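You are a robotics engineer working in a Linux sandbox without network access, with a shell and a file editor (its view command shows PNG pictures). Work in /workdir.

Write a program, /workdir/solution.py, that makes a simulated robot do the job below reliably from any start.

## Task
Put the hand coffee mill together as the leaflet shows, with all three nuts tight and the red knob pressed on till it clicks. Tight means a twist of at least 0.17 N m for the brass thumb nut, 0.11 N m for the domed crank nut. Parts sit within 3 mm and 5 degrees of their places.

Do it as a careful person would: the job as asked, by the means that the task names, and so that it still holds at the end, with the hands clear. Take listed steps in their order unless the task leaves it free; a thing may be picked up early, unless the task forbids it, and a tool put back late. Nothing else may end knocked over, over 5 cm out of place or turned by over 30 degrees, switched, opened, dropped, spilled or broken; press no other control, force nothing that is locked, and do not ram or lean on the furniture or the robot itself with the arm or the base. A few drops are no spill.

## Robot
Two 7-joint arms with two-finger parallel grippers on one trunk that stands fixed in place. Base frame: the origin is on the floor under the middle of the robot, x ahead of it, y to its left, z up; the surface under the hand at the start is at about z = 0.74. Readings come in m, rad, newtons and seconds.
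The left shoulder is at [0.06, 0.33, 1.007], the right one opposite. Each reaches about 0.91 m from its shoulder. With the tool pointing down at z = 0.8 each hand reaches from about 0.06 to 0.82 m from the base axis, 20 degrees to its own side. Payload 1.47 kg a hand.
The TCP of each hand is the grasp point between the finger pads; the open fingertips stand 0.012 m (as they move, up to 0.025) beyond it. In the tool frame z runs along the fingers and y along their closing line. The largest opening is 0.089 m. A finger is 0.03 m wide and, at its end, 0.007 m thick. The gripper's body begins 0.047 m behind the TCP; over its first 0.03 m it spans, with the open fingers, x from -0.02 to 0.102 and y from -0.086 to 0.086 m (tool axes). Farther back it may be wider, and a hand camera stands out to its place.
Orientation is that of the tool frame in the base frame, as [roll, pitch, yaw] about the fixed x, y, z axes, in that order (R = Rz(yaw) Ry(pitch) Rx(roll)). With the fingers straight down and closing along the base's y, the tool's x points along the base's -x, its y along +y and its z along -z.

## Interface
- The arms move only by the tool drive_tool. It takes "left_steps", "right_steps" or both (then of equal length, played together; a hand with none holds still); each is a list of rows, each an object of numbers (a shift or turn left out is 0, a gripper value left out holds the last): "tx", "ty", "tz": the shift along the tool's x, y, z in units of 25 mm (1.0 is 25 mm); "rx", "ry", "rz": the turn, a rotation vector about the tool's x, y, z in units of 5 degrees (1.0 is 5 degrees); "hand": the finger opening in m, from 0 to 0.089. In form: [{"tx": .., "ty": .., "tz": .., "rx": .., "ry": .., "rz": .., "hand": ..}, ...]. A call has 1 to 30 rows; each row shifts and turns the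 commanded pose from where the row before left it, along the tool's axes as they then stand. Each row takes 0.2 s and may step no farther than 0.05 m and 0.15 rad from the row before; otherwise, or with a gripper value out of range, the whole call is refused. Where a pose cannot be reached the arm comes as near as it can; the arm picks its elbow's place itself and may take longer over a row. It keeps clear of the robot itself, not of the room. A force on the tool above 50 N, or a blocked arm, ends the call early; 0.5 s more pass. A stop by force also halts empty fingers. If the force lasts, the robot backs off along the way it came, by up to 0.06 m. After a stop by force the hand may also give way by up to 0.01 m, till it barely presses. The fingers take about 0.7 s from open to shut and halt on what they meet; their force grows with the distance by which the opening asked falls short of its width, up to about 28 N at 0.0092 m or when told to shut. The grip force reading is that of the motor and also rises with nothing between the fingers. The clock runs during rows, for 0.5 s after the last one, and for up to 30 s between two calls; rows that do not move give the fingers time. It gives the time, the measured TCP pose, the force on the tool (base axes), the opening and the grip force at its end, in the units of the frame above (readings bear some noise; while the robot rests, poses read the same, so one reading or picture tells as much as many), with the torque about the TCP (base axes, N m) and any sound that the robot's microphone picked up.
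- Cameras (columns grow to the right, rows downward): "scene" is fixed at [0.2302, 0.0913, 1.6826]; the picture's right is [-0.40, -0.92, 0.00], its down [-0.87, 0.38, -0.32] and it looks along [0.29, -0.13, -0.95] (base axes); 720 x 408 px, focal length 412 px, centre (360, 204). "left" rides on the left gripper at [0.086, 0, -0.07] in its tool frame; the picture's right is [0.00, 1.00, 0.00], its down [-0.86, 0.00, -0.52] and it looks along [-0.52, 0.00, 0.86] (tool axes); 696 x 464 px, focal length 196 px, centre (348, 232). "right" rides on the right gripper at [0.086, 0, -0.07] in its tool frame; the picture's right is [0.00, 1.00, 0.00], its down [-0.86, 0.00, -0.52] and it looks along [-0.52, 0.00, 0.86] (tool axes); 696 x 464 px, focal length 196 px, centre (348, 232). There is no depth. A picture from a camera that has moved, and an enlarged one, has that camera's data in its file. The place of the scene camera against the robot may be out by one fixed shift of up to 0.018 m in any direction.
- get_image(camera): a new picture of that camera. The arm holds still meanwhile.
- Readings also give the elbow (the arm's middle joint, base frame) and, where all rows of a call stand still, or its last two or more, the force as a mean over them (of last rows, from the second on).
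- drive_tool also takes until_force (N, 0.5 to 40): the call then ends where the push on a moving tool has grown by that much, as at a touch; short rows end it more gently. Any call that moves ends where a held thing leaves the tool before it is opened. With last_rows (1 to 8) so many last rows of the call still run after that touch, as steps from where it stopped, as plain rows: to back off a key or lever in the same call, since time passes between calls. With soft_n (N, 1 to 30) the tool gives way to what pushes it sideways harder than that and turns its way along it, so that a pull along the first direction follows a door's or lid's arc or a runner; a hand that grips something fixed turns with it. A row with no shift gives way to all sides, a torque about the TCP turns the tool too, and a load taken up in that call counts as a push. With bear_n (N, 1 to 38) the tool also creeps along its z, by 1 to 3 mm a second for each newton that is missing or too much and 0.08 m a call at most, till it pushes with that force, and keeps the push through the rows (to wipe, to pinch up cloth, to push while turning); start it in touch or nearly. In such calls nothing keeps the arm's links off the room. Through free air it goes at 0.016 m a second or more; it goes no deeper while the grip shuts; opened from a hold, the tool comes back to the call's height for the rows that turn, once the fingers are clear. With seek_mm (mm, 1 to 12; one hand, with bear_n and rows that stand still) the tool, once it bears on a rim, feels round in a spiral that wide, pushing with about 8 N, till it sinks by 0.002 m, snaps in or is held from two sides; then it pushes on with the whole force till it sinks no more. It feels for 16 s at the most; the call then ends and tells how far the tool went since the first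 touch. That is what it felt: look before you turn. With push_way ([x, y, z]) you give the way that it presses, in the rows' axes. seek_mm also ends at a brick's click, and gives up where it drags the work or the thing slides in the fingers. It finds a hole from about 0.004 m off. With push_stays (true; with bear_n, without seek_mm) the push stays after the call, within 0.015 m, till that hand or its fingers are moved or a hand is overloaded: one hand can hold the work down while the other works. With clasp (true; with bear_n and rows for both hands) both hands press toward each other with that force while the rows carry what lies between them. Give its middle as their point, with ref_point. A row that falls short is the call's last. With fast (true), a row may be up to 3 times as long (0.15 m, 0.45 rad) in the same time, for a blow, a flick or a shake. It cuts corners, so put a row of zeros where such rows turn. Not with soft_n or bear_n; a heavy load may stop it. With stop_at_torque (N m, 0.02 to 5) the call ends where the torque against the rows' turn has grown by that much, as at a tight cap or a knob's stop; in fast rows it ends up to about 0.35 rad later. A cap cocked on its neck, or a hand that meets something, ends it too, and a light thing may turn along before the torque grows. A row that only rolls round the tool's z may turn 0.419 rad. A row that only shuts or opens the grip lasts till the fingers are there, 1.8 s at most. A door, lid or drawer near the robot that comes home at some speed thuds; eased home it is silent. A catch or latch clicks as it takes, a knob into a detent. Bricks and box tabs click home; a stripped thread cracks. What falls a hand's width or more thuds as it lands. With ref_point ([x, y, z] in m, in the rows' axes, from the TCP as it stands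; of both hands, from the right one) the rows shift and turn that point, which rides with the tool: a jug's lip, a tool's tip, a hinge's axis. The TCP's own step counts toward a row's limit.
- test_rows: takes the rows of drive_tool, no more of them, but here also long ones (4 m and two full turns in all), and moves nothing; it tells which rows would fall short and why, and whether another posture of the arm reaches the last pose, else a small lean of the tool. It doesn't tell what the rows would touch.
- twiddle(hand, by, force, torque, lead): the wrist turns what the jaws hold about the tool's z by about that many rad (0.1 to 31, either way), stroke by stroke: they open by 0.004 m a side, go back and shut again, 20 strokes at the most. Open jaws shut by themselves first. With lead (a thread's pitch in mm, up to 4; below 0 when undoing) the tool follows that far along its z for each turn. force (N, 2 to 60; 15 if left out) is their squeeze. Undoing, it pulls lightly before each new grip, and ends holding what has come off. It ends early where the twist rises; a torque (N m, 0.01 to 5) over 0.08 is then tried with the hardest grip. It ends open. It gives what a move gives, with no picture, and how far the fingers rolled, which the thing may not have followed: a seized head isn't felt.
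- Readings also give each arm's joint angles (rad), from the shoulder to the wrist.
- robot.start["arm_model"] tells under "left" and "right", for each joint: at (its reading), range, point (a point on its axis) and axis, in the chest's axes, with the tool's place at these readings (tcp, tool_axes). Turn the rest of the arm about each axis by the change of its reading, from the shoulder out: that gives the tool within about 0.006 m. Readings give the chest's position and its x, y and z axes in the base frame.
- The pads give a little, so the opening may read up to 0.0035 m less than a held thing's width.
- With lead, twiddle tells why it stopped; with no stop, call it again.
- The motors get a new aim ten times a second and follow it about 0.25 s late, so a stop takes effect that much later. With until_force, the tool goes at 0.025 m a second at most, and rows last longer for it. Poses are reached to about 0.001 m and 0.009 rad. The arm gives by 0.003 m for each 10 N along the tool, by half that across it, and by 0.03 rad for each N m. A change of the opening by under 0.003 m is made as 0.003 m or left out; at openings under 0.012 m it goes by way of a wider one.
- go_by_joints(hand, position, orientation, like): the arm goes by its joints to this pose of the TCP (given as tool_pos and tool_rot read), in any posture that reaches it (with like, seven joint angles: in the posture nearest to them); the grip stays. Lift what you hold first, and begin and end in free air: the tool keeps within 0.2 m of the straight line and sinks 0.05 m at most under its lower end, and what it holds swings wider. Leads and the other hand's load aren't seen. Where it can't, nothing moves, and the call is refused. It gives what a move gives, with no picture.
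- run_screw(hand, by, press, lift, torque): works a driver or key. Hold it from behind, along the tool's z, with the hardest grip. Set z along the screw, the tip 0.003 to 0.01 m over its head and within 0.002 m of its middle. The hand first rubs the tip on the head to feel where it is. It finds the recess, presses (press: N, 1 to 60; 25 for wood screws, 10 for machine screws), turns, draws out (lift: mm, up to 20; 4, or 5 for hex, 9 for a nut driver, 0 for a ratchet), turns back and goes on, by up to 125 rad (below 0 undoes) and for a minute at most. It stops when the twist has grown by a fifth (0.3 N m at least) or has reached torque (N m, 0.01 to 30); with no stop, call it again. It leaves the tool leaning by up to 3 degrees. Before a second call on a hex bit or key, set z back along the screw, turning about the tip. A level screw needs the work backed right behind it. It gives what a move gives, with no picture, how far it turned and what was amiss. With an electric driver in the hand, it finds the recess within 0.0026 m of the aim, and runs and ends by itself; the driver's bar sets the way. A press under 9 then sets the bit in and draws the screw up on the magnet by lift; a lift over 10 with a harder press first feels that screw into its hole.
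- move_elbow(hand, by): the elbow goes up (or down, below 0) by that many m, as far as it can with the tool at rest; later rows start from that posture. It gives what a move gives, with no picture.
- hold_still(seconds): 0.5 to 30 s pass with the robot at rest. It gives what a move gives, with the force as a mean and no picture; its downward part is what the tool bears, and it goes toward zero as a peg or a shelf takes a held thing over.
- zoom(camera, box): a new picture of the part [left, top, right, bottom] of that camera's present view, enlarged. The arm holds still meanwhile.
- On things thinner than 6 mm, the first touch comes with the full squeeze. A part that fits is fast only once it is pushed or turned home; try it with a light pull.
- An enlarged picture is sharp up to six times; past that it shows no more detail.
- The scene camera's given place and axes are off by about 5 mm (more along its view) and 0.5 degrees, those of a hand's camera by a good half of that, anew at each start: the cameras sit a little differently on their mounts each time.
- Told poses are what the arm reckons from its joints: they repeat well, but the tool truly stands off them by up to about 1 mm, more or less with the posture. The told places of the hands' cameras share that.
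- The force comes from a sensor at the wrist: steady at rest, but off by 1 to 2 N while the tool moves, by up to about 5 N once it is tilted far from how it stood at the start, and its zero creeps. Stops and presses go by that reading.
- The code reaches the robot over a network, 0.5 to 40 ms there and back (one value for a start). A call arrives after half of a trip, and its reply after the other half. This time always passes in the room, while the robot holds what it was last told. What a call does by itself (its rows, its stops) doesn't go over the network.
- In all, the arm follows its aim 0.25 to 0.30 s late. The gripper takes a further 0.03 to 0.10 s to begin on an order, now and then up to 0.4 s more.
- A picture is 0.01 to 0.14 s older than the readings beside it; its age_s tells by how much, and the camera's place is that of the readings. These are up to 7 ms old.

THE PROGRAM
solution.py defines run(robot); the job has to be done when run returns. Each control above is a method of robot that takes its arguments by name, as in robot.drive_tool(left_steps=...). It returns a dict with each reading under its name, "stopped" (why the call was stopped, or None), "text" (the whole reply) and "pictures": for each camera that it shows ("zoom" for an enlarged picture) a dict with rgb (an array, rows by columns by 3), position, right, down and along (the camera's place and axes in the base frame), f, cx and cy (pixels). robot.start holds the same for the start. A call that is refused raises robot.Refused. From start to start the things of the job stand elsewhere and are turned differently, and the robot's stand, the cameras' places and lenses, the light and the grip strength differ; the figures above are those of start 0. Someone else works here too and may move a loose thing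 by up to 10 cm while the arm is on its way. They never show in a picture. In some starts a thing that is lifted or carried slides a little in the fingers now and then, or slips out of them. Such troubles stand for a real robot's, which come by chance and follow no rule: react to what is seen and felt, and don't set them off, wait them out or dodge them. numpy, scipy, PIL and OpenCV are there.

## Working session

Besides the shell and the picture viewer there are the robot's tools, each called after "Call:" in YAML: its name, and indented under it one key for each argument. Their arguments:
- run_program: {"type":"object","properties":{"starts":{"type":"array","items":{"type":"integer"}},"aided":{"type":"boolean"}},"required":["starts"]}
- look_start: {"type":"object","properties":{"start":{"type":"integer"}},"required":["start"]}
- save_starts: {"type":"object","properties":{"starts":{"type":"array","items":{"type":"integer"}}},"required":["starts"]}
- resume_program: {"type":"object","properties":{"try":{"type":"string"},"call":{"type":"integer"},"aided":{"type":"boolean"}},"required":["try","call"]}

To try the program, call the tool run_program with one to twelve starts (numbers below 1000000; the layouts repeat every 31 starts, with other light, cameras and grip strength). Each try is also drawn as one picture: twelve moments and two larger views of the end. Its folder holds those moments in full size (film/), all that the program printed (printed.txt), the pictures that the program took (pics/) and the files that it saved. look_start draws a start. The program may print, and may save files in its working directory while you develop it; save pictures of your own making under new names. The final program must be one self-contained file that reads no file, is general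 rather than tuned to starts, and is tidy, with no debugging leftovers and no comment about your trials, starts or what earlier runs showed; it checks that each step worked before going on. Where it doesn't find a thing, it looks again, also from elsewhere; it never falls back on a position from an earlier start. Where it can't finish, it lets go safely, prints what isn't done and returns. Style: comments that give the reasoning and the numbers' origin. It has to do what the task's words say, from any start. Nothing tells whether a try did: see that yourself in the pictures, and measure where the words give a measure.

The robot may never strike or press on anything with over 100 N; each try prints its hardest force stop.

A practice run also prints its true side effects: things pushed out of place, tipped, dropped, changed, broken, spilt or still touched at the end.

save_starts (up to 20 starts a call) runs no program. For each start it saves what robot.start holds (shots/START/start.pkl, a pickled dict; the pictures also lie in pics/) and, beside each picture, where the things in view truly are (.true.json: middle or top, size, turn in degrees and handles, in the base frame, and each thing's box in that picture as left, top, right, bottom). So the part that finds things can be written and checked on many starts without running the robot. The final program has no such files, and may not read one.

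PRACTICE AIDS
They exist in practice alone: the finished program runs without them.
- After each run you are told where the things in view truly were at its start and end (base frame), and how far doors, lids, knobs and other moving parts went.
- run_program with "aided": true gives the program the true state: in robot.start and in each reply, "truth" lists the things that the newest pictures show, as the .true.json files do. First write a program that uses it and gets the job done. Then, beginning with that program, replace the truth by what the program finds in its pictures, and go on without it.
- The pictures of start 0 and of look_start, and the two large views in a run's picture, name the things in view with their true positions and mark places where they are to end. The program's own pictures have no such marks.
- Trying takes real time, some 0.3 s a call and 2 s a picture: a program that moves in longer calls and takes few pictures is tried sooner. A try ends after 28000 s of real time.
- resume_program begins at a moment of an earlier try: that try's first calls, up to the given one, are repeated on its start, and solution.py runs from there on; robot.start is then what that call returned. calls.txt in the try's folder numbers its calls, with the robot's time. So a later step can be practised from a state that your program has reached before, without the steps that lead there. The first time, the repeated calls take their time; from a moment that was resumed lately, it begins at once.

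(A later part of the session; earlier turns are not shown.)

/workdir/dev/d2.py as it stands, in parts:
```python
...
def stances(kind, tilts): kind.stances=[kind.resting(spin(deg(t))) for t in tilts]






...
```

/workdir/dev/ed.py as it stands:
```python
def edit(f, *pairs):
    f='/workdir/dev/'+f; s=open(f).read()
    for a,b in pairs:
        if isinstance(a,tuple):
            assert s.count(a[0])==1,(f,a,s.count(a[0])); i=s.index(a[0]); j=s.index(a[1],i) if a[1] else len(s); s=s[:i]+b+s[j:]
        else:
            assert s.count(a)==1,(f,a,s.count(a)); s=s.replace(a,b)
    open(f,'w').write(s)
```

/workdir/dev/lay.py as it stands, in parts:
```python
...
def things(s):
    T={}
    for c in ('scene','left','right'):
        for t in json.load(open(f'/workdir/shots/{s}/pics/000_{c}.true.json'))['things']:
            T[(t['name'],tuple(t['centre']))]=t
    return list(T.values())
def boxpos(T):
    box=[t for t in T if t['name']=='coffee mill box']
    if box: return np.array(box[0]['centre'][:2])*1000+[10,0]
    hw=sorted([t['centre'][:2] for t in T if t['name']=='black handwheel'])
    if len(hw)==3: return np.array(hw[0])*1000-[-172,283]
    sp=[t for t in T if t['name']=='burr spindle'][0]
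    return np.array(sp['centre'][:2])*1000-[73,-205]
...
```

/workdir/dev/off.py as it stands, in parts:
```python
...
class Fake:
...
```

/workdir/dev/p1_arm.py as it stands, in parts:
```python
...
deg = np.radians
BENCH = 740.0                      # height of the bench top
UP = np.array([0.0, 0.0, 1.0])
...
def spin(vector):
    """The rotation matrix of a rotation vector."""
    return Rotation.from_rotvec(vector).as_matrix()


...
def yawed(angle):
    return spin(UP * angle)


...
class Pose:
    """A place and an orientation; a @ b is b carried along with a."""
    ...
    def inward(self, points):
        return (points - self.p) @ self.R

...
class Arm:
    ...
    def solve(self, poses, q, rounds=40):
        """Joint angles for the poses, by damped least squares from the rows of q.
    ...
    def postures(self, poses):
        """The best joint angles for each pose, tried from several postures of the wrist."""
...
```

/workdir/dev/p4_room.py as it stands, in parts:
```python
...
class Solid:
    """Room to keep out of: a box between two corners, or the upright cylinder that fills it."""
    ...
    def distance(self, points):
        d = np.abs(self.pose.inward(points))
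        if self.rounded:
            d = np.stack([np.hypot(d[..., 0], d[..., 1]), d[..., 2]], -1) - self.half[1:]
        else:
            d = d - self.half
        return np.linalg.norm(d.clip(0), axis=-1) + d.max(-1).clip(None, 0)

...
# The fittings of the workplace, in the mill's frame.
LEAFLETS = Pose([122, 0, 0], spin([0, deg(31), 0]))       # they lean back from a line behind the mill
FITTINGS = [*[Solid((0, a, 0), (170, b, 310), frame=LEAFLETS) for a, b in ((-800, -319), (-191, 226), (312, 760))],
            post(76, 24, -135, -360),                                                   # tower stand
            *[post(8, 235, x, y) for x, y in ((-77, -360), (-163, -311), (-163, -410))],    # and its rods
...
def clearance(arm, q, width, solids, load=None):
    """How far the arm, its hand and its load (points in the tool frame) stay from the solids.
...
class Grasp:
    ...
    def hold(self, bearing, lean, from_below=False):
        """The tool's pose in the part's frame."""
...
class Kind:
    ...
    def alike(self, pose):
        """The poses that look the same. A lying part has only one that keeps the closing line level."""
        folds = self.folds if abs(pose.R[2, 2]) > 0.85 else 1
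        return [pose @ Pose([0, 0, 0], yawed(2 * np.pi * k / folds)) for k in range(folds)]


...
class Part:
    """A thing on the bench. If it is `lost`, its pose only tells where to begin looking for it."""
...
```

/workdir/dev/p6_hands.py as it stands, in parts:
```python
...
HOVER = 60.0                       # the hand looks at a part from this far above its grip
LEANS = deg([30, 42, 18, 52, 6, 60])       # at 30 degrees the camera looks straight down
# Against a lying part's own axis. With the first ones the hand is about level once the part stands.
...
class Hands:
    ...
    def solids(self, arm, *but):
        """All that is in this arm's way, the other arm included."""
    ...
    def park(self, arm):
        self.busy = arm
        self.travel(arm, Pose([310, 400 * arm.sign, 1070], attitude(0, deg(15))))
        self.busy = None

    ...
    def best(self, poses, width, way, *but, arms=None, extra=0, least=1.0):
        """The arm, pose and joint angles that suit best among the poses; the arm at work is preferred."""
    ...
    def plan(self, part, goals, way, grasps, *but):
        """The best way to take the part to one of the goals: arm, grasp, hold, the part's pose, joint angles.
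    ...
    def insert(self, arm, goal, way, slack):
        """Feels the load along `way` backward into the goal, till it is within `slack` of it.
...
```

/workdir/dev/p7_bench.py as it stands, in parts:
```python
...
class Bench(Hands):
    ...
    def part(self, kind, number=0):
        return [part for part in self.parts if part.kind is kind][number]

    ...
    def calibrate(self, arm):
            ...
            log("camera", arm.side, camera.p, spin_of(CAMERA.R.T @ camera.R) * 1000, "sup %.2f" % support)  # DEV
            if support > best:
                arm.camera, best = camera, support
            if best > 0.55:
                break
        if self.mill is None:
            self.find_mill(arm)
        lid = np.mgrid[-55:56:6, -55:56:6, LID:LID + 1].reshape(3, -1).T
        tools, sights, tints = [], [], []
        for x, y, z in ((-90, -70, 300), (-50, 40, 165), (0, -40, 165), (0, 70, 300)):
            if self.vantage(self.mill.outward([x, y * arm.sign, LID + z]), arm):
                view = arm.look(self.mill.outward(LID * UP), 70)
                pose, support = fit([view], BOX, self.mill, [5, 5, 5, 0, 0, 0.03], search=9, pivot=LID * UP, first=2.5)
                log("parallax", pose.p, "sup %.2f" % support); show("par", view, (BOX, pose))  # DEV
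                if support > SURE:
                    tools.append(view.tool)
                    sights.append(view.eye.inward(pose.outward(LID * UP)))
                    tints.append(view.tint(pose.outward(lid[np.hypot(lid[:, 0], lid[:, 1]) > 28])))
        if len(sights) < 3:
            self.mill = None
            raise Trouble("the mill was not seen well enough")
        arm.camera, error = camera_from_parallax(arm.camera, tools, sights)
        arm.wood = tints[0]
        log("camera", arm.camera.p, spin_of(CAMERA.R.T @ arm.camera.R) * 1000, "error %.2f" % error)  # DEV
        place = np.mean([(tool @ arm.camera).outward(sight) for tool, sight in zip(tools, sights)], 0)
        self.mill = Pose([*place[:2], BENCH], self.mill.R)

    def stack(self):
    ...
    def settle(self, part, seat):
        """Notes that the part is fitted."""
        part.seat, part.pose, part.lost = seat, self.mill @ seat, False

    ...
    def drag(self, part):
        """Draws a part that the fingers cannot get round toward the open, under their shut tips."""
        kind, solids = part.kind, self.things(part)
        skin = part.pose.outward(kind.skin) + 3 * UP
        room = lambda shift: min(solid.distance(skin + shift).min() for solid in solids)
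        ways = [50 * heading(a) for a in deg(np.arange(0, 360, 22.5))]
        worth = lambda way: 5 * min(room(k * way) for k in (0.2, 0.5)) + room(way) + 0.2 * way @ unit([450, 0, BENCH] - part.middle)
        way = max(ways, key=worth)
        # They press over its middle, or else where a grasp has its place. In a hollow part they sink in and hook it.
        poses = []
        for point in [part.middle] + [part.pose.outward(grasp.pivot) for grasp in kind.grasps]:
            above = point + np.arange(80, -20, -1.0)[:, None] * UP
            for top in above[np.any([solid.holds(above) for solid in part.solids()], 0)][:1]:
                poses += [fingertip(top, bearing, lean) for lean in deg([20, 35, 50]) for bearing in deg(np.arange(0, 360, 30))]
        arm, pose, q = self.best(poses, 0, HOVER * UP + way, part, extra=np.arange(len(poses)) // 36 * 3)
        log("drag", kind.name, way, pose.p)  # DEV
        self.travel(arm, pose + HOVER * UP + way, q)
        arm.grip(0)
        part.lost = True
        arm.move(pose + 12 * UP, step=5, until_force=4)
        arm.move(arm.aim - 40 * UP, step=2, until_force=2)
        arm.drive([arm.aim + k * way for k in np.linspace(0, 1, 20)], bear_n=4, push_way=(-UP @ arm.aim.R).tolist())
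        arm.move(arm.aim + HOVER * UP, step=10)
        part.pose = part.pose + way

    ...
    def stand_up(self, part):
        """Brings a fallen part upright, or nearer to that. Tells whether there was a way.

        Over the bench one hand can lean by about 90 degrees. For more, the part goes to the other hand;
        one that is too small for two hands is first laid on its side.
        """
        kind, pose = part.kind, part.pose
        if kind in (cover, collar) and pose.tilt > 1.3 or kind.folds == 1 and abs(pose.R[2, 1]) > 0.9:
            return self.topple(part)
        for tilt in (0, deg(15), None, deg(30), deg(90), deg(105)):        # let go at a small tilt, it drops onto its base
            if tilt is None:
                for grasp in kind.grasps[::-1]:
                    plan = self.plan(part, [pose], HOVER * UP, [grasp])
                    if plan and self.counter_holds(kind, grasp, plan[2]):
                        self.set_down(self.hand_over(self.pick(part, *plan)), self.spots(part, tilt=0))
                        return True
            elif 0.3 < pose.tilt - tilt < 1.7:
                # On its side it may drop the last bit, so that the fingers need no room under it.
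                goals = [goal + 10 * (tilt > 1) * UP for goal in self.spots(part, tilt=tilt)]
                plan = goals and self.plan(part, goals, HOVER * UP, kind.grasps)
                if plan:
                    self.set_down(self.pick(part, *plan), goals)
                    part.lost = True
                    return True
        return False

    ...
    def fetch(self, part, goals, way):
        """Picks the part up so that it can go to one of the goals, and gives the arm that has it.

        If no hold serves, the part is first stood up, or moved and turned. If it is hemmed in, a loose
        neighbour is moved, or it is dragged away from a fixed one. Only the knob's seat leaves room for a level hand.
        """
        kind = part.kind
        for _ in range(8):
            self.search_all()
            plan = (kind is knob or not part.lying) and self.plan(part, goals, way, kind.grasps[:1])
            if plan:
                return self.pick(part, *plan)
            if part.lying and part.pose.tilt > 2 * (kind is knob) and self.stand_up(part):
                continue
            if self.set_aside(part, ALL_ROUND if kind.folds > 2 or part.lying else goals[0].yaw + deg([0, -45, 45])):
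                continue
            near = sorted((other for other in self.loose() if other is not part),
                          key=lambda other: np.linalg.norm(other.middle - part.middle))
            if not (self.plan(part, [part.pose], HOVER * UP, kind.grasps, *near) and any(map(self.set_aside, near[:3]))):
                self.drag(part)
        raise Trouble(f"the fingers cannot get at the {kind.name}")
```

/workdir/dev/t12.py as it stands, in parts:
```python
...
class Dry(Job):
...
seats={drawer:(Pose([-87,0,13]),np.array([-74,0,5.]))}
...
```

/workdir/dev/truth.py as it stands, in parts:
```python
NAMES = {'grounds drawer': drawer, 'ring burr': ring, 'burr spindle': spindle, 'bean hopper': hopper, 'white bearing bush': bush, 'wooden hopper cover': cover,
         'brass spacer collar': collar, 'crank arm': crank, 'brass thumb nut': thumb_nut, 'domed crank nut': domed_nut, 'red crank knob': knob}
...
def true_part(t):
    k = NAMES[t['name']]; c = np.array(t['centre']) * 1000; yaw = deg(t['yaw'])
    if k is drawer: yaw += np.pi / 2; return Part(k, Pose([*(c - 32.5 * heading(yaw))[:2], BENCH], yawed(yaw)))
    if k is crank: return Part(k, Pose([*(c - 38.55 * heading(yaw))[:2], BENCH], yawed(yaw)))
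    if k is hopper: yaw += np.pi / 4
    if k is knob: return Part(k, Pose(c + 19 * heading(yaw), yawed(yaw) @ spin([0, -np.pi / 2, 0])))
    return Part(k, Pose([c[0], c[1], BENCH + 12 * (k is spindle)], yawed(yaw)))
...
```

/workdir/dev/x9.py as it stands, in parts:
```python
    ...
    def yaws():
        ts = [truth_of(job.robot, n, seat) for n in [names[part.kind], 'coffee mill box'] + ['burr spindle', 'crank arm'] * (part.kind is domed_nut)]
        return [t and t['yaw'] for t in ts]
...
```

View /tmp/m1.png

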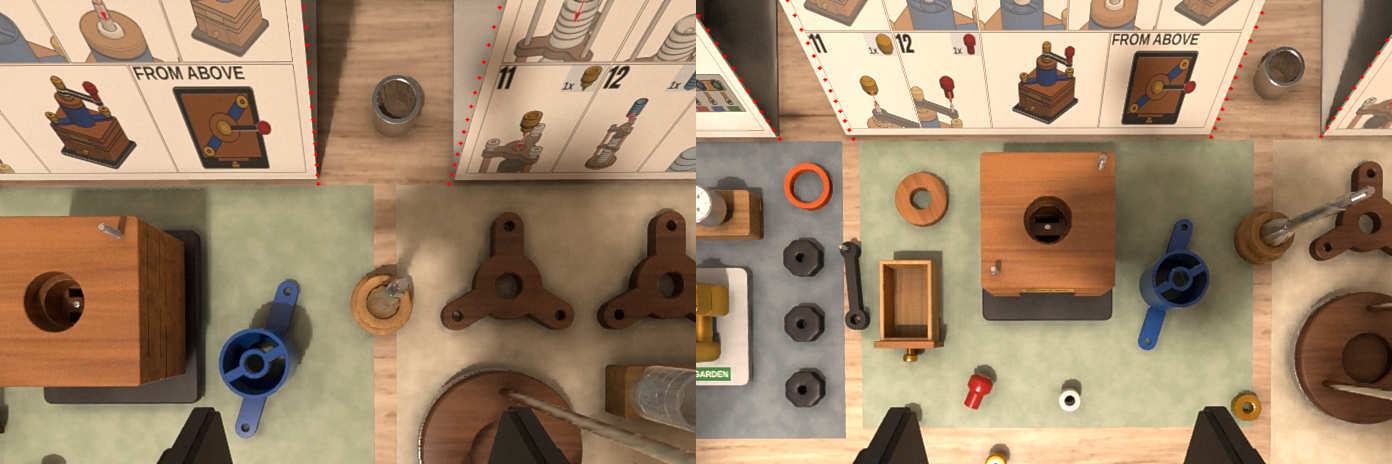

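```bash
cd /workdir/dev; cat lay.py | head -20; cat > t17.py <<'EOF'
# dry run: a part stands in the gap between the leaflets
from t12 import *
def gap_case(seed,names):
    rng=np.random.default_rng(seed); s=[5,7,0,1,2,3,4,6,8][seed%9]
    T=lay.things(s); job=Dry(Fake(s)); job.mill=job.room=Pose([*lay.boxpos(T),BENCH]); job.parts=[true_part(t) for t in T if t['name'] in NAMES]
    job.parts.append(Part(rest,job.part(spindle).pose-12*UP)); job.tr=[]; job.top=False
    kind=[k for k in seats if k.name[:4]==names[seed%len(names)]][0]
    p=job.part(kind)
    for o in job.parts:
        if job.mill.inward(o.middle)[0]>150 and o is not p: o.pose=o.pose+(p.middle-o.middle)*[1,1,0]
    for k,(seat,_) in seats.items():
        if k is kind: break
        for n,o in enumerate([o for o in job.parts if o.kind is k]): job.settle(o,Pose([-63,0,11.5]) if k is drawer else Pose(seat.p*[1-2*n,1-2*n,1],yawed(deg(-90)) if k is crank else seat.R))
    for a in job.arms: job.park(a)
    p.pose=Pose(job.mill.p*[1,1,0]+[rng.uniform(150,195),rng.uniform(-268,-246),0],yawed(rng.uniform(0,7)))@kind.stances[0]
    where=job.mill.inward(p.middle).round(); t0=time.time(); yaw=np.degrees(p.pose.yaw)
    try: job.fetch(p,kind.alike(job.mill@seats[kind][0]),seats[kind][1]); r='ok'
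    except Trouble as e: r='FAIL '+str(e)
    except Exception: r='CRASH '+traceback.format_exc()[-400:]
    print(seed,job.mill.p[:2].round(),kind.name[:6],where[:2],'yaw %.0f'%yaw,' '.join(job.tr),r,'%.0fs'%(time.time()-t0),flush=True); return job
if __name__=='__main__':
    for seed in range(int(sys.argv[1]),int(sys.argv[2])): gap_case(seed,sys.argv[3].split(','))
EOF
python3 - <<'EOF'
import sys; sys.path.insert(0,'/workdir/dev')
import lay, numpy as np
for s in range(16):
    try: T=lay.things(s)
    except Exception as e: print(s,'none'); continue
    b=np.array(lay.boxpos(T)); out=[]
    for t in T:
        d=np.array(t['centre'][:2])*1000-b
        if t['name'] in ('grounds drawer','ring burr','burr spindle','bean hopper','white bearing bush','wooden hopper cover','brass spacer collar','crank arm','brass thumb nut','domed crank nut','red crank knob') and (d[0]>45 or abs(d[1])>230): out.append('%s(%d,%d)'%(t['name'].split()[-1][:5],*d))
    print(s,b.round(),*out)
EOF
N=ring,thum,bush,cove,coll,cran,dome,knob; (timeout 550 python3 t17.py 0 16 $N & timeout 550 python3 t17.py 16 32 $N & wait) 2>&1 | sort -k4,4 | cut -c1-170
```

```text
import json,glob,numpy as np
K={'grounds drawer':'Dr','ring burr':'Ri','burr spindle':'Sp','bean hopper':'Ho','white bearing bush':'Bu','wooden hopper cover':'Cv','brass spacer collar':'Cl','crank arm':'Cr','brass thumb nut':'Tn','domed crank nut':'Dn','red crank knob':'Kn'}
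def things(s):
    T={}
    for c in ('scene','left','right'):
        for t in json.load(open(f'/workdir/shots/{s}/pics/000_{c}.true.json'))['things']:
            T[(t['name'],tuple(t['centre']))]=t
    return list(T.values())
def boxpos(T):
    box=[t for t in T if t['name']=='coffee mill box']
    if box: return np.array(box[0]['centre'][:2])*1000+[10,0]
    hw=sorted([t['centre'][:2] for t in T if t['name']=='black handwheel'])
    if len(hw)==3: return np.array(hw[0])*1000-[-172,283]
    sp=[t for t in T if t['name']=='burr spindle'][0]
    return np.array(sp['centre'][:2])*1000-[73,-205]
if __name__=='__main__':
  for s in range(16):
    T=things(s); b=boxpos(T)
    out=[]
    for t in T:
0 [670. -35.] spind(73,-205) knob(-11,-264)
1 [720.  15.] spind(74,-204) bush(15,-266) knob(-175,-247)
2 [670. -35.] burr(-19,-262) spind(73,-205)
3 [670.  65.] spind(73,-205)
4 [720.  65.] burr(-225,-241) spind(73,-205) nut(26,-276)
5 [599. -79.] burr(256,-218) spind(73,-205) cover(118,189) arm(19,269)
6 [670. -85.] spind(73,-205) cover(52,182)
7 [ 720. -135.] spind(73,-205) bush(179,-259) knob(-242,-238)
8 [670. -35.] burr(-235,-248) spind(73,-205) cover(47,134) nut(-12,-263)
9 [643. -74.] spind(73,-205) cover(89,218) colla(-118,233)
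10 [715. -32.] spind(73,-205) cover(-154,248)
11 [720. -35.] spind(90,-243) bush(-150,-244) cover(68,179)
12 [720. -35.] burr(-8,-266) spind(73,-205)
13 [670. -35.] spind(72,-252) cover(56,134) nut(-291,241)
14 [720. -35.] spind(73,-205) nut(-148,-238)
15 [670.  65.] spind(74,-226) cover(75,203) colla(91,-115)
1 [ 720. -135.] thumb  [ 173. -247.] yaw 58 pick:thum24 ok 1s
10 [ 720. -135.] bush [ 193. -263.] yaw -28 drag FAIL no hand has room at [ 918. -398.  792.] 7s
19 [ 720. -135.] cover [ 169. -248.] yaw 110 drag pick:cove60 ok 7s
28 [ 720. -135.] collar [ 188. -249.] yaw -53 drag FAIL no hand has room at [ 913. -384.  780.] 7s
18 [599. -79.] bush [ 168. -252.] yaw 113 pick:bush24 ok 2s
2 [670. -35.] bush [ 162. -261.] yaw -33 pick:bush24 ok 3s
26 [670. -35.] bush [ 172. -263.] yaw 27 pick:bush24 ok 2s
12 [720.  15.] collar [ 161. -247.] yaw 76 drag FAIL no hand has room at [ 886. -232.  779.] 7s
20 [670. -35.] collar [ 163. -258.] yaw 49 pick:coll32 ok 1s
4 [670. -35.] collar [ 192. -257.] yaw 32 drag pick:coll32 ok 7s
11 [670. -35.] cover [ 156. -257.] yaw -119 pick:cove60 ok 1s
27 [599. -79.] cover [ 181. -261.] yaw 49 drag pick:cove60 ok 9s
3 [720.  15.] cover [ 154. -263.] yaw -39 drag FAIL no hand has room at [ 879. -248.  780.] 6s
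13 [670. -35.] crank [ 189. -249.] yaw -35 drag pick:cran25 ok 7s
21 [720.  15.] crank [ 185. -255.] yaw -75 drag FAIL no hand has room at [ 910. -240.  779.] 5s
29 [670. -35.] crank [ 152. -257.] yaw -152 pick:cran19 pick:cran25 ok 6s
5 [670.  65.] crank [ 186. -250.] yaw -153 drag pick:cran19 pick:cran25 ok 11s
14 [670.  65.] domed  [ 187. -260.] yaw -78 drag FAIL no hand has room at [ 862. -195.  792.] 6s
22 [670. -35.] domed  [ 166. -264.] yaw 36 pick:dome24 ok 1s
30 [720.  15.] domed  [ 161. -259.] yaw 37 drag FAIL no hand has room at [ 886. -244.  792.] 5s
6 [720.  65.] domed  [ 174. -260.] yaw 148 drag pick:dome24 ok 7s
15 [720.  65.] knob [ 181. -250.] yaw 138 drag FAIL no hand has room at [ 906. -185.  796.] 3s
23 [670.  65.] knob [ 181. -254.] yaw 52 drag drag drag drag drag drag drag drag FAIL the fingers cannot get at the knob 31s
31 [670. -35.] knob [ 191. -267.] yaw -90 drag FAIL no hand has room at [ 866. -302.  796.] 3s
7 [670. -85.] knob [ 178. -248.] yaw -49 drag pick:knob28 ok 5s
0 [599. -79.] ring b [ 179. -262.] yaw 16 drag FAIL no hand has room at [ 783. -341.  793.] 7s
16 [670. -85.] ring b [ 176. -259.] yaw 38 drag FAIL no hand has room at [ 851. -344.  794.] 6s
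24 [720.  65.] ring b [ 165. -259.] yaw -129 drag FAIL no hand has room at [ 890. -194.  793.] 6s
8 [670. -35.] ring b [ 165. -246.] yaw 128 drag FAIL no hand has room at [ 840. -281.  793.] 6s
17 [670. -35.] thumb  [ 188. -264.] yaw -136 drag FAIL no hand has room at [ 863. -299.  788.] 6s
25 [670. -85.] thumb  [ 157. -268.] yaw 87 pick:thum24 ok 1s
9 [599. -79.] thumb  [ 189. -262.] yaw -118 drag pick:thum24 ok 8s
```

```bash
cd /workdir/dev; cat > /tmp/e3.py <<'EOF'
from ed import edit
edit('p4_room.py', ("""LEAFLETS = Pose([122, 0, 0], spin([0, deg(31), 0]))       # they lean back from a line behind the mill
FITTINGS = [*[Solid((0, a, 0), (170, b, 310), frame=LEAFLETS) for a, b in ((-800, -319), (-191, 226), (312, 760))],
""", """# The leaflets lean back from a line behind the mill. They are drawn 3 mm small, which the hand's margins
# make up for, since a part may stand in a gap between them that is hardly wider than the hand.
LEAFLETS = Pose([128, 0, 0], spin([0, deg(31), 0]))
FITTINGS = [*[Solid((0, a, 0), (170, b, 310), frame=LEAFLETS) for a, b in ((-800, -326), (-188, 223), (315, 760))],
"""))
edit('p6_hands.py', ("LEANS = deg([30, 42, 18, 52, 6, 60]) ", "LEANS = deg([30, 42, 18, 52, 6, 60, 36, 47]) "))
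edit('p7_bench.py', ("""        way = max(ways, key=worth)
""", ""), ("""for bearing in deg(np.arange(0, 360, 30))]
        arm, pose, q = self.best(poses, 0, HOVER * UP + way, part, extra=np.arange(len(poses)) // 36 * 3)
""", """for bearing in deg(np.arange(0, 360, 12))]
        way = max(ways, key=worth)
        arm, pose, q = self.best(poses, 0, HOVER * UP + way, part, extra=np.arange(len(poses)) // 90 * 3)
"""))
EOF
PYTHONPATH=/workdir/dev python3 /tmp/e3.py; sed -i 's/s=\[5,7,0,1,2,3,4,6,8\]/s=[10,7,0,1,2,3,4,6,8]/' t17.py; N=ring,thum,bush,cove,coll,cran,dome,knob; (timeout 550 python3 t17.py 0 24 $N & timeout 550 python3 t17.py 24 48 $N & wait) 2>&1 | sort -k4,4 | cut -c1-170 | grep -vE 'yaw -?[0-9]+ pick:[a-z0-9]+ ok'
```

```text
37 [ 720. -135.] crank [ 182. -253.] yaw 28 pick:cran25 pick:cran25 ok 10s
42 [720.  65.] bush [ 185. -258.] yaw -16 drag FAIL no hand has room at [ 910. -193.  792.] 18s
12 [720.  15.] collar [ 161. -247.] yaw 76 drag FAIL no hand has room at [ 886. -232.  779.] 7s
4 [670. -35.] collar [ 192. -257.] yaw 32 drag pick:coll32 ok 9s
27 [715. -32.] cover [ 181. -261.] yaw 49 drag pick:cove60 ok 9s
21 [720.  15.] crank [ 185. -255.] yaw -75 drag FAIL no hand has room at [ 910. -240.  779.] 14s
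45 [715. -32.] crank [ 176. -256.] yaw -54 drag drag FAIL no hand has room at [ 946. -288.  779.] 29s
5 [670.  65.] crank [ 186. -250.] yaw -153 drag pick:cran25 ok 8s
14 [670.  65.] domed  [ 187. -260.] yaw -78 drag pick:dome24 ok 13s
6 [720.  65.] domed  [ 174. -260.] yaw 148 drag FAIL no hand has room at [ 899. -195.  792.] 8s
15 [720.  65.] knob [ 181. -250.] yaw 138 drag FAIL no hand has room at [ 906. -185.  796.] 5s
23 [670.  65.] knob [ 181. -254.] yaw 52 drag pick:knob28 ok 11s
31 [670. -35.] knob [ 191. -267.] yaw -90 drag drag drag drag drag drag drag drag FAIL the fingers cannot get at the knob 34s
39 [720.  15.] knob [ 173. -256.] yaw 54 drag FAIL no hand has room at [ 898. -241.  796.] 6s
47 [670. -35.] knob [ 183. -251.] yaw -173 drag pick:knob28 ok 11s
7 [670. -85.] knob [ 178. -248.] yaw -49 drag pick:knob28 ok 6s
0 [715. -32.] ring b [ 179. -262.] yaw 16 drag FAIL no hand has room at [ 899. -294.  793.] 9s
16 [670. -85.] ring b [ 176. -259.] yaw 38 drag drag drag drag drag drag drag drag FAIL the fingers cannot get at the ring burr 133s
24 [720.  65.] ring b [ 165. -259.] yaw -129 drag FAIL no hand has room at [ 890. -194.  793.] 9s
32 [670.  65.] ring b [ 157. -255.] yaw 151 drag FAIL no hand has room at [ 832. -190.  793.] 8s
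40 [670. -35.] ring b [ 183. -253.] yaw 18 drag FAIL no hand has room at [ 858. -288.  793.] 14s
8 [670. -35.] ring b [ 165. -246.] yaw 128 drag FAIL no hand has room at [ 840. -281.  793.] 9s
33 [720.  65.] thumb  [ 170. -255.] yaw 4 drag FAIL no hand has room at [ 895. -190.  788.] 8s
41 [670.  65.] thumb  [ 193. -251.] yaw 51 drag pick:thum24 ok 18s
9 [715. -32.] thumb  [ 189. -262.] yaw -118 drag pick:thum24 ok 7s
```

```bash
cd /workdir/dev; cat > t18.py <<'EOF'
from t17 import *
def table(seed):
    N='ring,thum,bush,cove,coll,cran,dome,knob'.split(',')
    f=Dry.fetch; Dry.fetch=lambda s,*a:None
    job=gap_case(seed,N); Dry.fetch=f
    p=[o for o in job.parts if job.mill.inward(o.middle)[0]>140][0]; arm=job.arms[1]; g=p.kind.grasps[0]
    S=job.solids(arm,p); used=set()
    for lean in (18,30,36,42,47,52,60):
        row=[]
        for b in (-30,-22,-15,-8,0,8,15,22):
            t=Pose(p.pose.p,yawed(deg(b)))@g.hold(0,deg(lean)); q,m=arm.postures([t]); q2,m2=arm.solve([t+HOVER*UP],q,16)
            cs=[min(clearance(arm,q+k*(q2-q),g.opening,[s])[0] for k in (0,.15,.4,1)) for s in S]; used.add(np.argmin(cs))
            row.append('%3d/%3d[%2d]'%(min(m[0],m2[0])*1000,min(cs),np.argmin(cs)))
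        print(lean,' '.join(row))
    print(*[f'{k}:{job.mill.inward(S[k].pose.p).round()}' for k in sorted(used)])
for s in sys.argv[1:]: table(int(s))
EOF
python3 t18.py 42 12 8 32
```

```text
42 [720.  65.] bush [ 185. -258.] yaw -16  ok 0s
18   0/ 19[ 1]   0/ 13[ 1]   0/  9[ 1]   0/  4[ 5]   0/ -1[ 5]   0/ -7[ 5]   0/-11[ 5]   0/-14[ 5]
30   0/-18[ 6]   0/-27[ 6]   0/-29[ 6]   0/-35[ 6]   0/-25[ 6]   0/-20[ 5]   0/-27[ 5]   0/-35[ 5]
36   0/-12[ 6]   0/-15[ 6]   0/-27[ 6]   0/-35[ 6]   0/-31[ 6]  24/-29[ 6]   0/-30[ 6]   0/-35[ 6]
42   0/ -2[ 2]   0/ -1[ 6]  28/-25[ 6]  43/-27[ 6]  52/-30[ 6]  55/-32[ 6]  54/-36[ 5]  49/-38[ 5]
47   0/ -5[ 2]  27/-17[ 6]  45/-23[ 6]  57/-29[ 6]  67/-35[ 6]  70/-42[ 6]  69/-40[ 5]  64/-46[ 5]
52   0/ -9[ 2]  41/-12[ 6]  53/-18[ 6]  69/-25[ 6]  70/-42[ 6]  78/-46[ 6]  75/-43[ 6]  73/-53[ 5]
60   0/-19[44]  49/-19[44]  60/-19[44]  68/-19[44]  46/-13[ 6]  68/-54[ 6]  53/-46[ 5]  51/-45[ 5]
1:[ 281. -563.   89.] 2:[281.  18.  89.] 5:[ -77. -360.  118.] 6:[-163. -311.  118.] 44:[  73. -205.   13.]
12 [720.  15.] collar [ 161. -247.] yaw 76  ok 0s
18   0/  7[ 6]   0/  3[ 6]   0/  0[ 6]   0/ -4[ 6]   0/ -7[ 6]   0/-10[ 6]   0/-12[ 6]   0/-13[ 6]
30   0/ -2[ 2]   0/ -3[ 2]  28/ -2[ 2]  39/  0[ 6]  44/ -6[ 6]  46/-11[ 6]  44/-13[ 6]  38/-15[ 5]
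36   0/ -7[ 2]  45/ -3[ 2]  56/  1[ 6]  63/ -7[ 6]  69/-15[ 6]  70/-24[ 6]  68/-27[ 6]  63/-26[ 6]
42  46/ -5[ 2]  60/  0[ 2]  69/  0[ 6]  79/ -6[ 6]  85/-21[ 6]  86/-40[ 6]  84/-43[ 6]  78/-37[ 6]
47  55/ -5[ 2]  65/ -1[45]  73/ -1[45]  88/ -1[45]  82/-30[ 6]  85/-45[ 6]  80/-52[ 6]  88/-41[ 6]
52  60/ -7[45]  67/ -7[45]  89/ -5[45]  87/ -5[45]  76/-16[ 6]  79/-51[ 6]  76/-55[ 6]  88/-42[ 6]
60  66/-13[45]  59/-13[45]  72/-13[45]  36/-11[45]  57/ -6[44]  76/-52[ 6]  50/-50[ 5]  38/-57[ 5]
2:[281.  18.  89.] 5:[ -77. -360.  118.] 6:[-163. -311.  118.] 44:[  74. -204.    6.] 45:[  74. -204.   13.]
8 [670. -35.] ring b [ 165. -246.] yaw 128  ok 0s
18  29/-12[26]  39/-11[ 2]  44/-11[26]  47/-13[26]  49/  0[26]  49/ -1[26]  47/  0[26]  44/  1[ 2]
30  73/-12[26]  79/-13[26]  84/-11[26]  87/-13[26]  90/-13[26]  90/ -9[26]  87/ -3[26]  84/ -2[ 5]
36  81/-11[26]  85/-13[26]  89/-11[26]  96/-12[26] 100/-12[26] 100/-13[26]  96/-12[ 5]  89/-15[ 5]
42  81/-13[26]  83/-14[26]  95/-11[26]  85/-11[26]  85/-12[26]  85/-13[26]  85/-32[ 5]  95/-37[ 5]
47  78/-12[26]  99/-13[26]  81/-11[26]  84/-11[26]  78/-11[26]  78/-29[ 6]  84/-32[ 6]  81/-28[ 6]
52  76/-13[25]  93/-13[25]  74/-12[25]  58/-12[26]  72/-12[26]  70/-39[ 6]  58/-47[ 5]  74/-50[ 5]
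60  73/-16[25]  62/-15[25]  58/-15[25]  55/-15[25]  78/-13[26]  76/-44[ 6]  55/-49[ 5]  58/-25[ 5]
2:[281.  17.  89.] 5:[ -77. -360.  118.] 6:[-163. -311.  118.] 25:[  73. -205.   33.] 26:[  73. -205.   76.]
32 [670.  65.] ring b [ 157. -255.] yaw 151  ok 0s
18   0/-12[26]  24/-10[26]  34/-12[26]  40/ -4[26]  44/ -2[26]  45/ -1[26]  45/  2[ 1]  43/  0[ 1]
30  63/-12[26]  72/-11[26]  77/-12[26]  82/-11[26]  86/-12[26]  88/-14[ 5]  88/-24[ 5]  85/-27[ 5]
36  73/-12[26]  80/-11[26]  84/-12[26]  88/-11[26]  96/-13[26] 101/-21[ 5] 100/-35[ 5]  96/-46[ 5]
42  77/-13[26]  81/-12[26]  82/-12[26]  94/-11[26]  85/-12[26]  86/-28[ 5]  85/-32[ 5]  86/-54[ 5]
47  78/-12[26]  77/-13[26]  97/-11[26]  79/-10[26]  83/-24[ 6]  78/-38[ 6]  79/-48[ 5]  85/-50[ 5]
52  81/-11[25]  74/-12[26]  90/-11[26]  75/-10[26]  59/-13[26]  74/-49[ 6]  70/-56[ 5]  59/-55[ 5]
60  86/-15[25]  80/-15[25]  63/-14[25]  57/-11[25]  58/-14[25]  80/-56[ 6]  75/-49[ 5]  53/-53[ 5]
1:[ 281. -563.   89.] 5:[ -77. -360.  118.] 6:[-163. -311.  118.] 25:[  73. -205.   33.] 26:[  73. -205.   76.]
```

```bash
cd /workdir/dev; cat > /tmp/e4.py <<'EOF'
from ed import edit
edit('p7_bench.py', ("plan = self.plan(part, [pose], HOVER * UP, [grasp])", "plan = self.plan(part, kind.alike(pose), HOVER * UP, [grasp])"),
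 ("""            if not (self.plan(part, [part.pose], HOVER * UP, kind.grasps, *near) and any(map(self.set_aside, near[:3]))):
""", """            if not (self.plan(part, kind.alike(part.pose), HOVER * UP, kind.grasps, *near) and any(map(self.set_aside, near[:3]))):
"""))
EOF
PYTHONPATH=/workdir/dev python3 /tmp/e4.py; N=ring,thum,bush,cove,coll,cran,dome,knob; (timeout 550 python3 t17.py 0 24 $N & timeout 550 python3 t17.py 24 48 $N & wait) 2>&1 | sort -k4,4 | cut -c1-170 | grep -vE 'yaw -?[0-9]+ pick:[a-z0-9]+ ok'; python3 t18.py 0 16 2>&1 | cut -c1-130
```

```text
37 [ 720. -135.] crank [ 182. -253.] yaw 28 pick:cran25 pick:cran25 ok 6s
42 [720.  65.] bush [ 185. -258.] yaw -16 drag FAIL no hand has room at [ 910. -193.  792.] 7s
12 [720.  15.] collar [ 161. -247.] yaw 76 drag FAIL no hand has room at [ 886. -232.  779.] 7s
4 [670. -35.] collar [ 192. -257.] yaw 32 drag pick:coll32 ok 10s
27 [715. -32.] cover [ 181. -261.] yaw 49 drag pick:cove60 ok 8s
21 [720.  15.] crank [ 185. -255.] yaw -75 drag FAIL no hand has room at [ 910. -240.  779.] 6s
45 [715. -32.] crank [ 176. -256.] yaw -54 drag drag FAIL no hand has room at [ 946. -288.  779.] 11s
5 [670.  65.] crank [ 186. -250.] yaw -153 drag pick:cran25 ok 8s
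14 [670.  65.] domed  [ 187. -260.] yaw -78 drag pick:dome24 ok 9s
6 [720.  65.] domed  [ 174. -260.] yaw 148 drag FAIL no hand has room at [ 899. -195.  792.] 7s
15 [720.  65.] knob [ 181. -250.] yaw 138 drag FAIL no hand has room at [ 906. -185.  796.] 4s
23 [670.  65.] knob [ 181. -254.] yaw 52 drag pick:knob28 ok 4s
31 [670. -35.] knob [ 191. -267.] yaw -90 drag drag drag drag drag drag drag drag FAIL the fingers cannot get at the knob 32s
39 [720.  15.] knob [ 173. -256.] yaw 54 drag FAIL no hand has room at [ 898. -241.  796.] 4s
47 [670. -35.] knob [ 183. -251.] yaw -173 drag pick:knob28 ok 4s
7 [670. -85.] knob [ 178. -248.] yaw -49 drag pick:knob28 ok 4s
0 [715. -32.] ring b [ 179. -262.] yaw 16 pick:spin12 pick:ring44 ok 10s
16 [670. -85.] ring b [ 176. -259.] yaw 38 pick:spin12 pick:ring44 ok 9s
24 [720.  65.] ring b [ 165. -259.] yaw -129 drag FAIL no hand has room at [ 890. -194.  793.] 8s
32 [670.  65.] ring b [ 157. -255.] yaw 151 pick:spin12 pick:ring44 ok 9s
40 [670. -35.] ring b [ 183. -253.] yaw 18 pick:spin12 pick:ring44 ok 10s
8 [670. -35.] ring b [ 165. -246.] yaw 128 pick:spin12 pick:ring44 ok 9s
33 [720.  65.] thumb  [ 170. -255.] yaw 4 drag FAIL no hand has room at [ 895. -190.  788.] 7s
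41 [670.  65.] thumb  [ 193. -251.] yaw 51 drag pick:thum24 ok 8s
9 [715. -32.] thumb  [ 189. -262.] yaw -118 drag pick:thum24 ok 8s
0 [715. -32.] ring b [ 179. -262.] yaw 16  ok 0s
18   0/-10[26]   0/ -7[26]   0/-10[26]   0/-12[26]   0/ -7[26]   0/  0[26]   0/ -8[26]   0/ -8[26]
30   0/-10[26]   0/-10[26]   0/-13[26]  27/ -5[26]  32/ -6[26]  31/ -3[ 1]  25/ -6[ 5]   0/-19[ 6]
36   0/-12[26]  43/-12[26]  52/-13[26]  59/-11[26]  62/ -6[26]  61/-13[ 6]  57/-13[ 6]  50/-18[ 5]
42  47/-19[26]  60/-18[26]  69/-13[26]  77/-12[26]  80/-17[ 6]  79/-28[ 6]  75/-30[ 6]  66/-25[ 6]
47  56/-27[26]  67/-25[26]  77/-18[25]  84/-12[26]  85/-25[ 6]  82/-40[ 6]  86/-39[ 6]  72/-32[ 6]
52  60/-26[26]  68/-23[26]  82/-20[25]  83/-13[26]  79/-21[ 6]  79/-47[ 6]  84/-44[ 6]  86/-39[ 5]
60  65/-16[45]  84/-16[45]  56/-20[25]  41/-14[45]  74/-30[ 6]  60/-53[ 6]  40/-49[ 5]  67/-55[ 5]
1:[ 281. -563.   89.] 5:[ -77. -360.  118.] 6:[-163. -311.  118.] 25:[  73. -205.   33.] 26:[  73. -205.   76.] 45:[  73. -205.   
16 [670. -85.] ring b [ 176. -259.] yaw 38  ok 0s
18   0/ -9[ 2]  28/ -6[26]  34/ -6[26]  37/ -4[ 2]  38/  0[ 1]  36/ -6[ 1]  32/ -7[ 1]  25/ -9[ 1]
30  71/-10[ 2]  77/-12[26]  81/-11[26]  84/ -8[26]  85/ -9[26]  83/  0[ 1]  80/ -2[ 1]  76/ -8[ 1]
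36  80/-13[26]  85/-12[26]  91/-11[26]  96/-11[26] 100/-10[26]  96/ -1[ 5]  89/ -5[ 5]  84/ -7[ 5]
42  80/-19[26]  88/-18[26]  92/-12[26]  84/-11[26]  88/-10[26]  86/-16[ 5]  95/-25[ 5]  84/-23[ 5]
47  81/-25[26]  89/-23[26]  87/-16[25]  81/-11[26]  79/-10[26]  83/-28[ 6]  83/-31[ 6]  96/-42[ 5]
52  69/-22[26]  91/-20[26]  65/-17[25]  66/-10[26]  75/-12[26]  62/-37[ 5]  71/-44[ 5]  99/-31[ 6]
60  96/-16[25]  61/-18[25]  41/-18[25]  68/-15[45]  80/-13[26]  61/-55[ 6]  32/-51[ 5]  49/-48[ 5]
1:[ 281. -563.   89.] 2:[281.  18.  89.] 5:[ -77. -360.  118.] 6:[-163. -311.  118.] 25:[  73. -205.   33.] 26:[  73. -205.   76.]
```

```bash
cd /workdir/dev; cat > /tmp/e5.py <<'EOF'
from ed import edit
edit('p7_bench.py', ("        room = lambda shift: min(solid.distance(skin + shift).min() for solid in solids)\n", "        room = lambda shift: min(20, *(solid.distance(skin + shift).min() for solid in solids))\n"),
 ("tools, sights, tints = [], [], []", "tools, sights, tints, yaws = [], [], [], []"),
 ("""                    tools.append(view.tool)
""", """                    tools.append(view.tool)
                    yaws.append(pose.yaw)
"""),
 ("        self.mill = Pose([*place[:2], BENCH], self.mill.R)\n", "        self.mill = self.room = Pose([*place[:2], BENCH], yawed(np.mean(yaws)))\n"))
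EOF
PYTHONPATH=/workdir/dev python3 /tmp/e5.py; N=ring,thum,bush,cove,coll,cran,dome,knob; (for s in 31 45; do python3 t17.py $s $((s+1)) $N; done & for s in 7 4 5; do python3 t17.py $s $((s+1)) $N; done; wait) | cut -c1-150; cd ..; for k in 189 200 201; do grep -B6 -m1 '^TROUBLE' runs/052_start$k/log.txt | sed -E 's/ +/ /g' | cut -c1-130; echo; done; grep -E '^(TROUBLE|look drawer|inspect|   T grounds)' runs/052_start198/log.txt | sed -E 's/ +/ /g' | cut -c1-130 | head -24
```

```text
7 [670. -85.] knob [ 178. -248.] yaw -49 drag pick:knob28 ok 4s
31 [670. -35.] knob [ 191. -267.] yaw -90 drag drag drag pick:knob28 ok 12s
4 [670. -35.] collar [ 192. -257.] yaw 32 drag pick:coll32 ok 8s
45 [715. -32.] crank [ 176. -256.] yaw -54 drag drag FAIL no hand has room at [ 946. -288.  779.] 11s
5 [670.  65.] crank [ 186. -250.] yaw -153 drag pick:cran19 pick:cran25 ok 10s
 #317 t641.4 r drive 1 p[410.7 -62.3 839.7] F[0.9, -0.1, -0.2] M[0.0, 0.13, -0.03] w34.3
look bush [403.35 -63.13 740. ] [-1.99 0.11 -0. ] 0.0 sup 0.98 colour 1.00 [0.98 0.98 0.98]
 #319 t642.6 r drive 1 p[408.6 -61.5 829.8] F[1.4, -0.5, 0.0] M[0.05, 0.16, -0.07] w34.3
 #320 t645.2 r drive 10 {'until_force': 6} p[409.4 -62. 780.3] F[0.9, 0.0, 0.1] M[0.0, 0.12, -0.03] w34.3
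 T white bearing bush [377. 29. 751.] -179.0 [24. 24. 23.]
look bush [401.35 -59.27 740. ] [-1.99 3.87 0. ] 0.0 sup 0.19 colour 0.55 [0.19 0.16]
TROUBLE put the bush on the bush is not between the fingers 

 #57 t121.3 l drive 1 p[512.5 -82.1 840. ] F[0.0, -1.2, -0.1] M[0.14, -0.02, 0.08] w34.1
look bush [517.98 -82.16 740. ] [-0.29 0.08 -0. ] 0.0 sup 0.97 colour 0.72 [0.97 0.97 0.97]
 #59 t122.4 l drive 1 p[511.7 -82.3 830.5] F[0.0, -1.0, -0.2] M[0.11, -0.04, 0.07] w34.1
 #60 t125.1 l drive 11 {'until_force': 6} p[511.8 -81.7 780.6] F[-0.3, -1.4, -0.5] M[0.16, -0.09, 0.1] w34.1
 T white bearing bush [568. -98. 751.] -95.0 [24. 24. 23.]
look bush [520.4 -86.29 740. ] [ 2.43 -4.13 0. ] -0.0 sup 0.07 colour 0.41 [0.07 0.09]
TROUBLE lead the drawer into its slot the bush is not between the fingers 

look ring burr [388.4 -77.92 740. ] [-1.84 -0.57 0. ] 0.0 sup 0.77 colour 0.89 [0.77 0.78 0.77]
 #88 t175.7 r drive 1 p[391.1 -73.4 832.7] F[-0.1, 0.3, 0.4] M[-0.02, -0.01, -0.03] w54.1
 T ring burr [378. -99. 753.] 22.0 [44. 44. 24.]
 #89 t178.2 r drive 10 {'until_force': 6} p[391.4 -73.2 782.4] F[0.1, -0.1, 0.5] M[0.04, 0.02, -0.05] w54.1
 T ring burr [ 352. -150. 752.] 16.0 [44. 44. 24.]
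look ring burr [379.23 -70.42 740. ] [-9.17 7.5 -0. ] 0.0 sup 0.21 colour 0.82 [0.12 0.21]
TROUBLE put the ring burr in the ring burr is not between the fingers 

 T grounds drawer [624. 115. 759.] -78.0 [ 65. 111. 39.]
 T grounds drawer [630. 124. 759.] -77.0 [ 65. 111. 39.]
 T grounds drawer [663. 174. 759.] -80.0 [ 65. 111. 39.]
look drawer [598.24 106.08 740. ] [ 4.79 -1.53 0. ] -1.1 sup 0.10 colour 0.02 [0.1 0.1 0.11 0.03 0.07 0.1 ]
TROUBLE lead the drawer into its slot the drawer is not where it was 
inspect drawer [ 674.53 -129.24 796.68] tilt 90 sup 0.37 colour 0.03
inspect drawer [687.25 176.42 759. ] tilt 0 sup 0.67 colour 0.84
look drawer [718.42 183.48 740. ] [-0.28 1.17 -0. ] -0.1 sup 0.73 colour 0.78 [0.73 0.65 0.65 0.46 0.59 0.79]
look drawer [717.33 183.59 740. ] [-1.09 0.11 -0. ] 0.1 sup 0.73 colour 0.66 [0.73 0.73]
 T grounds drawer [663. 173. 819.] -80.0 [ 65. 111. 39.]
 T grounds drawer [ 358. -101. 870.] 90.0 [ 65. 111. 39.]
 T grounds drawer [ 366. -113. 820.] 90.0 [ 65. 111. 39.]
 T grounds drawer [ 367. -113. 770.] 90.0 [ 65. 111. 39.]
 T grounds drawer [ 367. -113. 760.] 90.0 [ 65. 111. 39.]
look drawer [ 313.08 -112.55 740. ] [ 4.3 0.03 -0. ] 0.2 sup 0.64 colour 0.77 [0.64 0.64 0.64 0.43 0.44 0.64]
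look drawer [ 313.21 -112.36 740. ] [ 0.13 0.19 -0. ] -0.1 sup 0.65 colour 0.70 [0.65 0.67]
TROUBLE lead the drawer into its slot the fingers did not close on the drawer 
inspect drawer [ 368.72 -112.68 763.32] tilt 0 sup 0.64 colour 0.93
look drawer [ 398.99 -113.17 744.32] [-1.73 -0.52 -0. ] -0.0 sup 0.58 colour 0.83 [0.58 0.53 0.45 0.23 0.28 0.33]
look drawer [ 396.4 -113.86 744.32] [-2.58 -0.69 -0. ] 0.1 sup 0.46 colour 0.87 [0.46 0.46]
 T grounds drawer [ 376. -113. 759.] 90.0 [ 65. 111. 39.]
TROUBLE lead the drawer into its slot the drawer slipped out of the fingers 
inspect drawer [ 377.75 -114.77 759. ] tilt 0 sup 0.57 colour 0.94
inspect thumb nut [506.06 -68.29 749.5 ] tilt 0 sup 0.55 colour 0.99
```

```bash
cd /workdir; ls; ls dev; wc -l dev/p*.py solution.py; cat dev/final.sh; cat dev/build.sh
```

```text
__pycache__
dev
pics
runs
shots
solution.py
start0
a1.py
a2.py
base.py
build.sh
cal.py
cal2.py
cal3.py
cams37.pkl
camtruth.pkl
d1.py
d2.py
d3.py
dbg.py
e1.py
e2.py
e3.py
e4.py
e5.py
ed.py
final.sh
fing.pkl
fing.py
fing2.py
g1.py
g2.py
g3.py
ident.py
lay.py
lg.sh
m1.py
m2.py
m3.py
meas.py
mont.py
off.py
old
p1_arm.py
p2_vision.py
p3_parts.py
p4_room.py
p5_find.py
p6_hands.py
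p7_bench.py
p8_job.py
t1.py
t10.py
t11.py
t12.py
t13.py
t14.py
t15.py
t16.py
t17.py
t18.py
t2.py
t3.py
t4.py
t5.py
t6.py
t7.py
t8.py
t9.py
truth.py
x0.py
x1.py
x2.py
x3.py
x4.py
x5.py
x6.py
x7.py
x8.py
x9.py
   292 dev/p1_arm.py
   343 dev/p2_vision.py
    58 dev/p3_parts.py
   232 dev/p4_room.py
   139 dev/p5_find.py
   307 dev/p6_hands.py
   372 dev/p7_bench.py
   379 dev/p8_job.py
  2218 solution.py
  4340 total
#!/bin/bash
# final.sh : the self-contained program, without the development lines
cd /workdir/dev
cat p[1-9]_*.py | grep -v '# DEV$' | sed 's/except self.robot.Refused as e:/except self.robot.Refused:/' > ../solution.py && python3 -m py_compile ../solution.py && wc -l ../solution.py
grep -nE '\blog\(|show\(|DEV|pickle|open\(' ../solution.py | grep -v 'np.log('
#!/bin/bash
# build.sh ['RESUME="..."; LAST=3'] : development build
cd /workdir/dev
(cat p[1-9]_*.py dbg.py truth.py; echo "$1") > ../solution.py && python3 -m py_compile ../solution.py && wc -l ../solution.py
```

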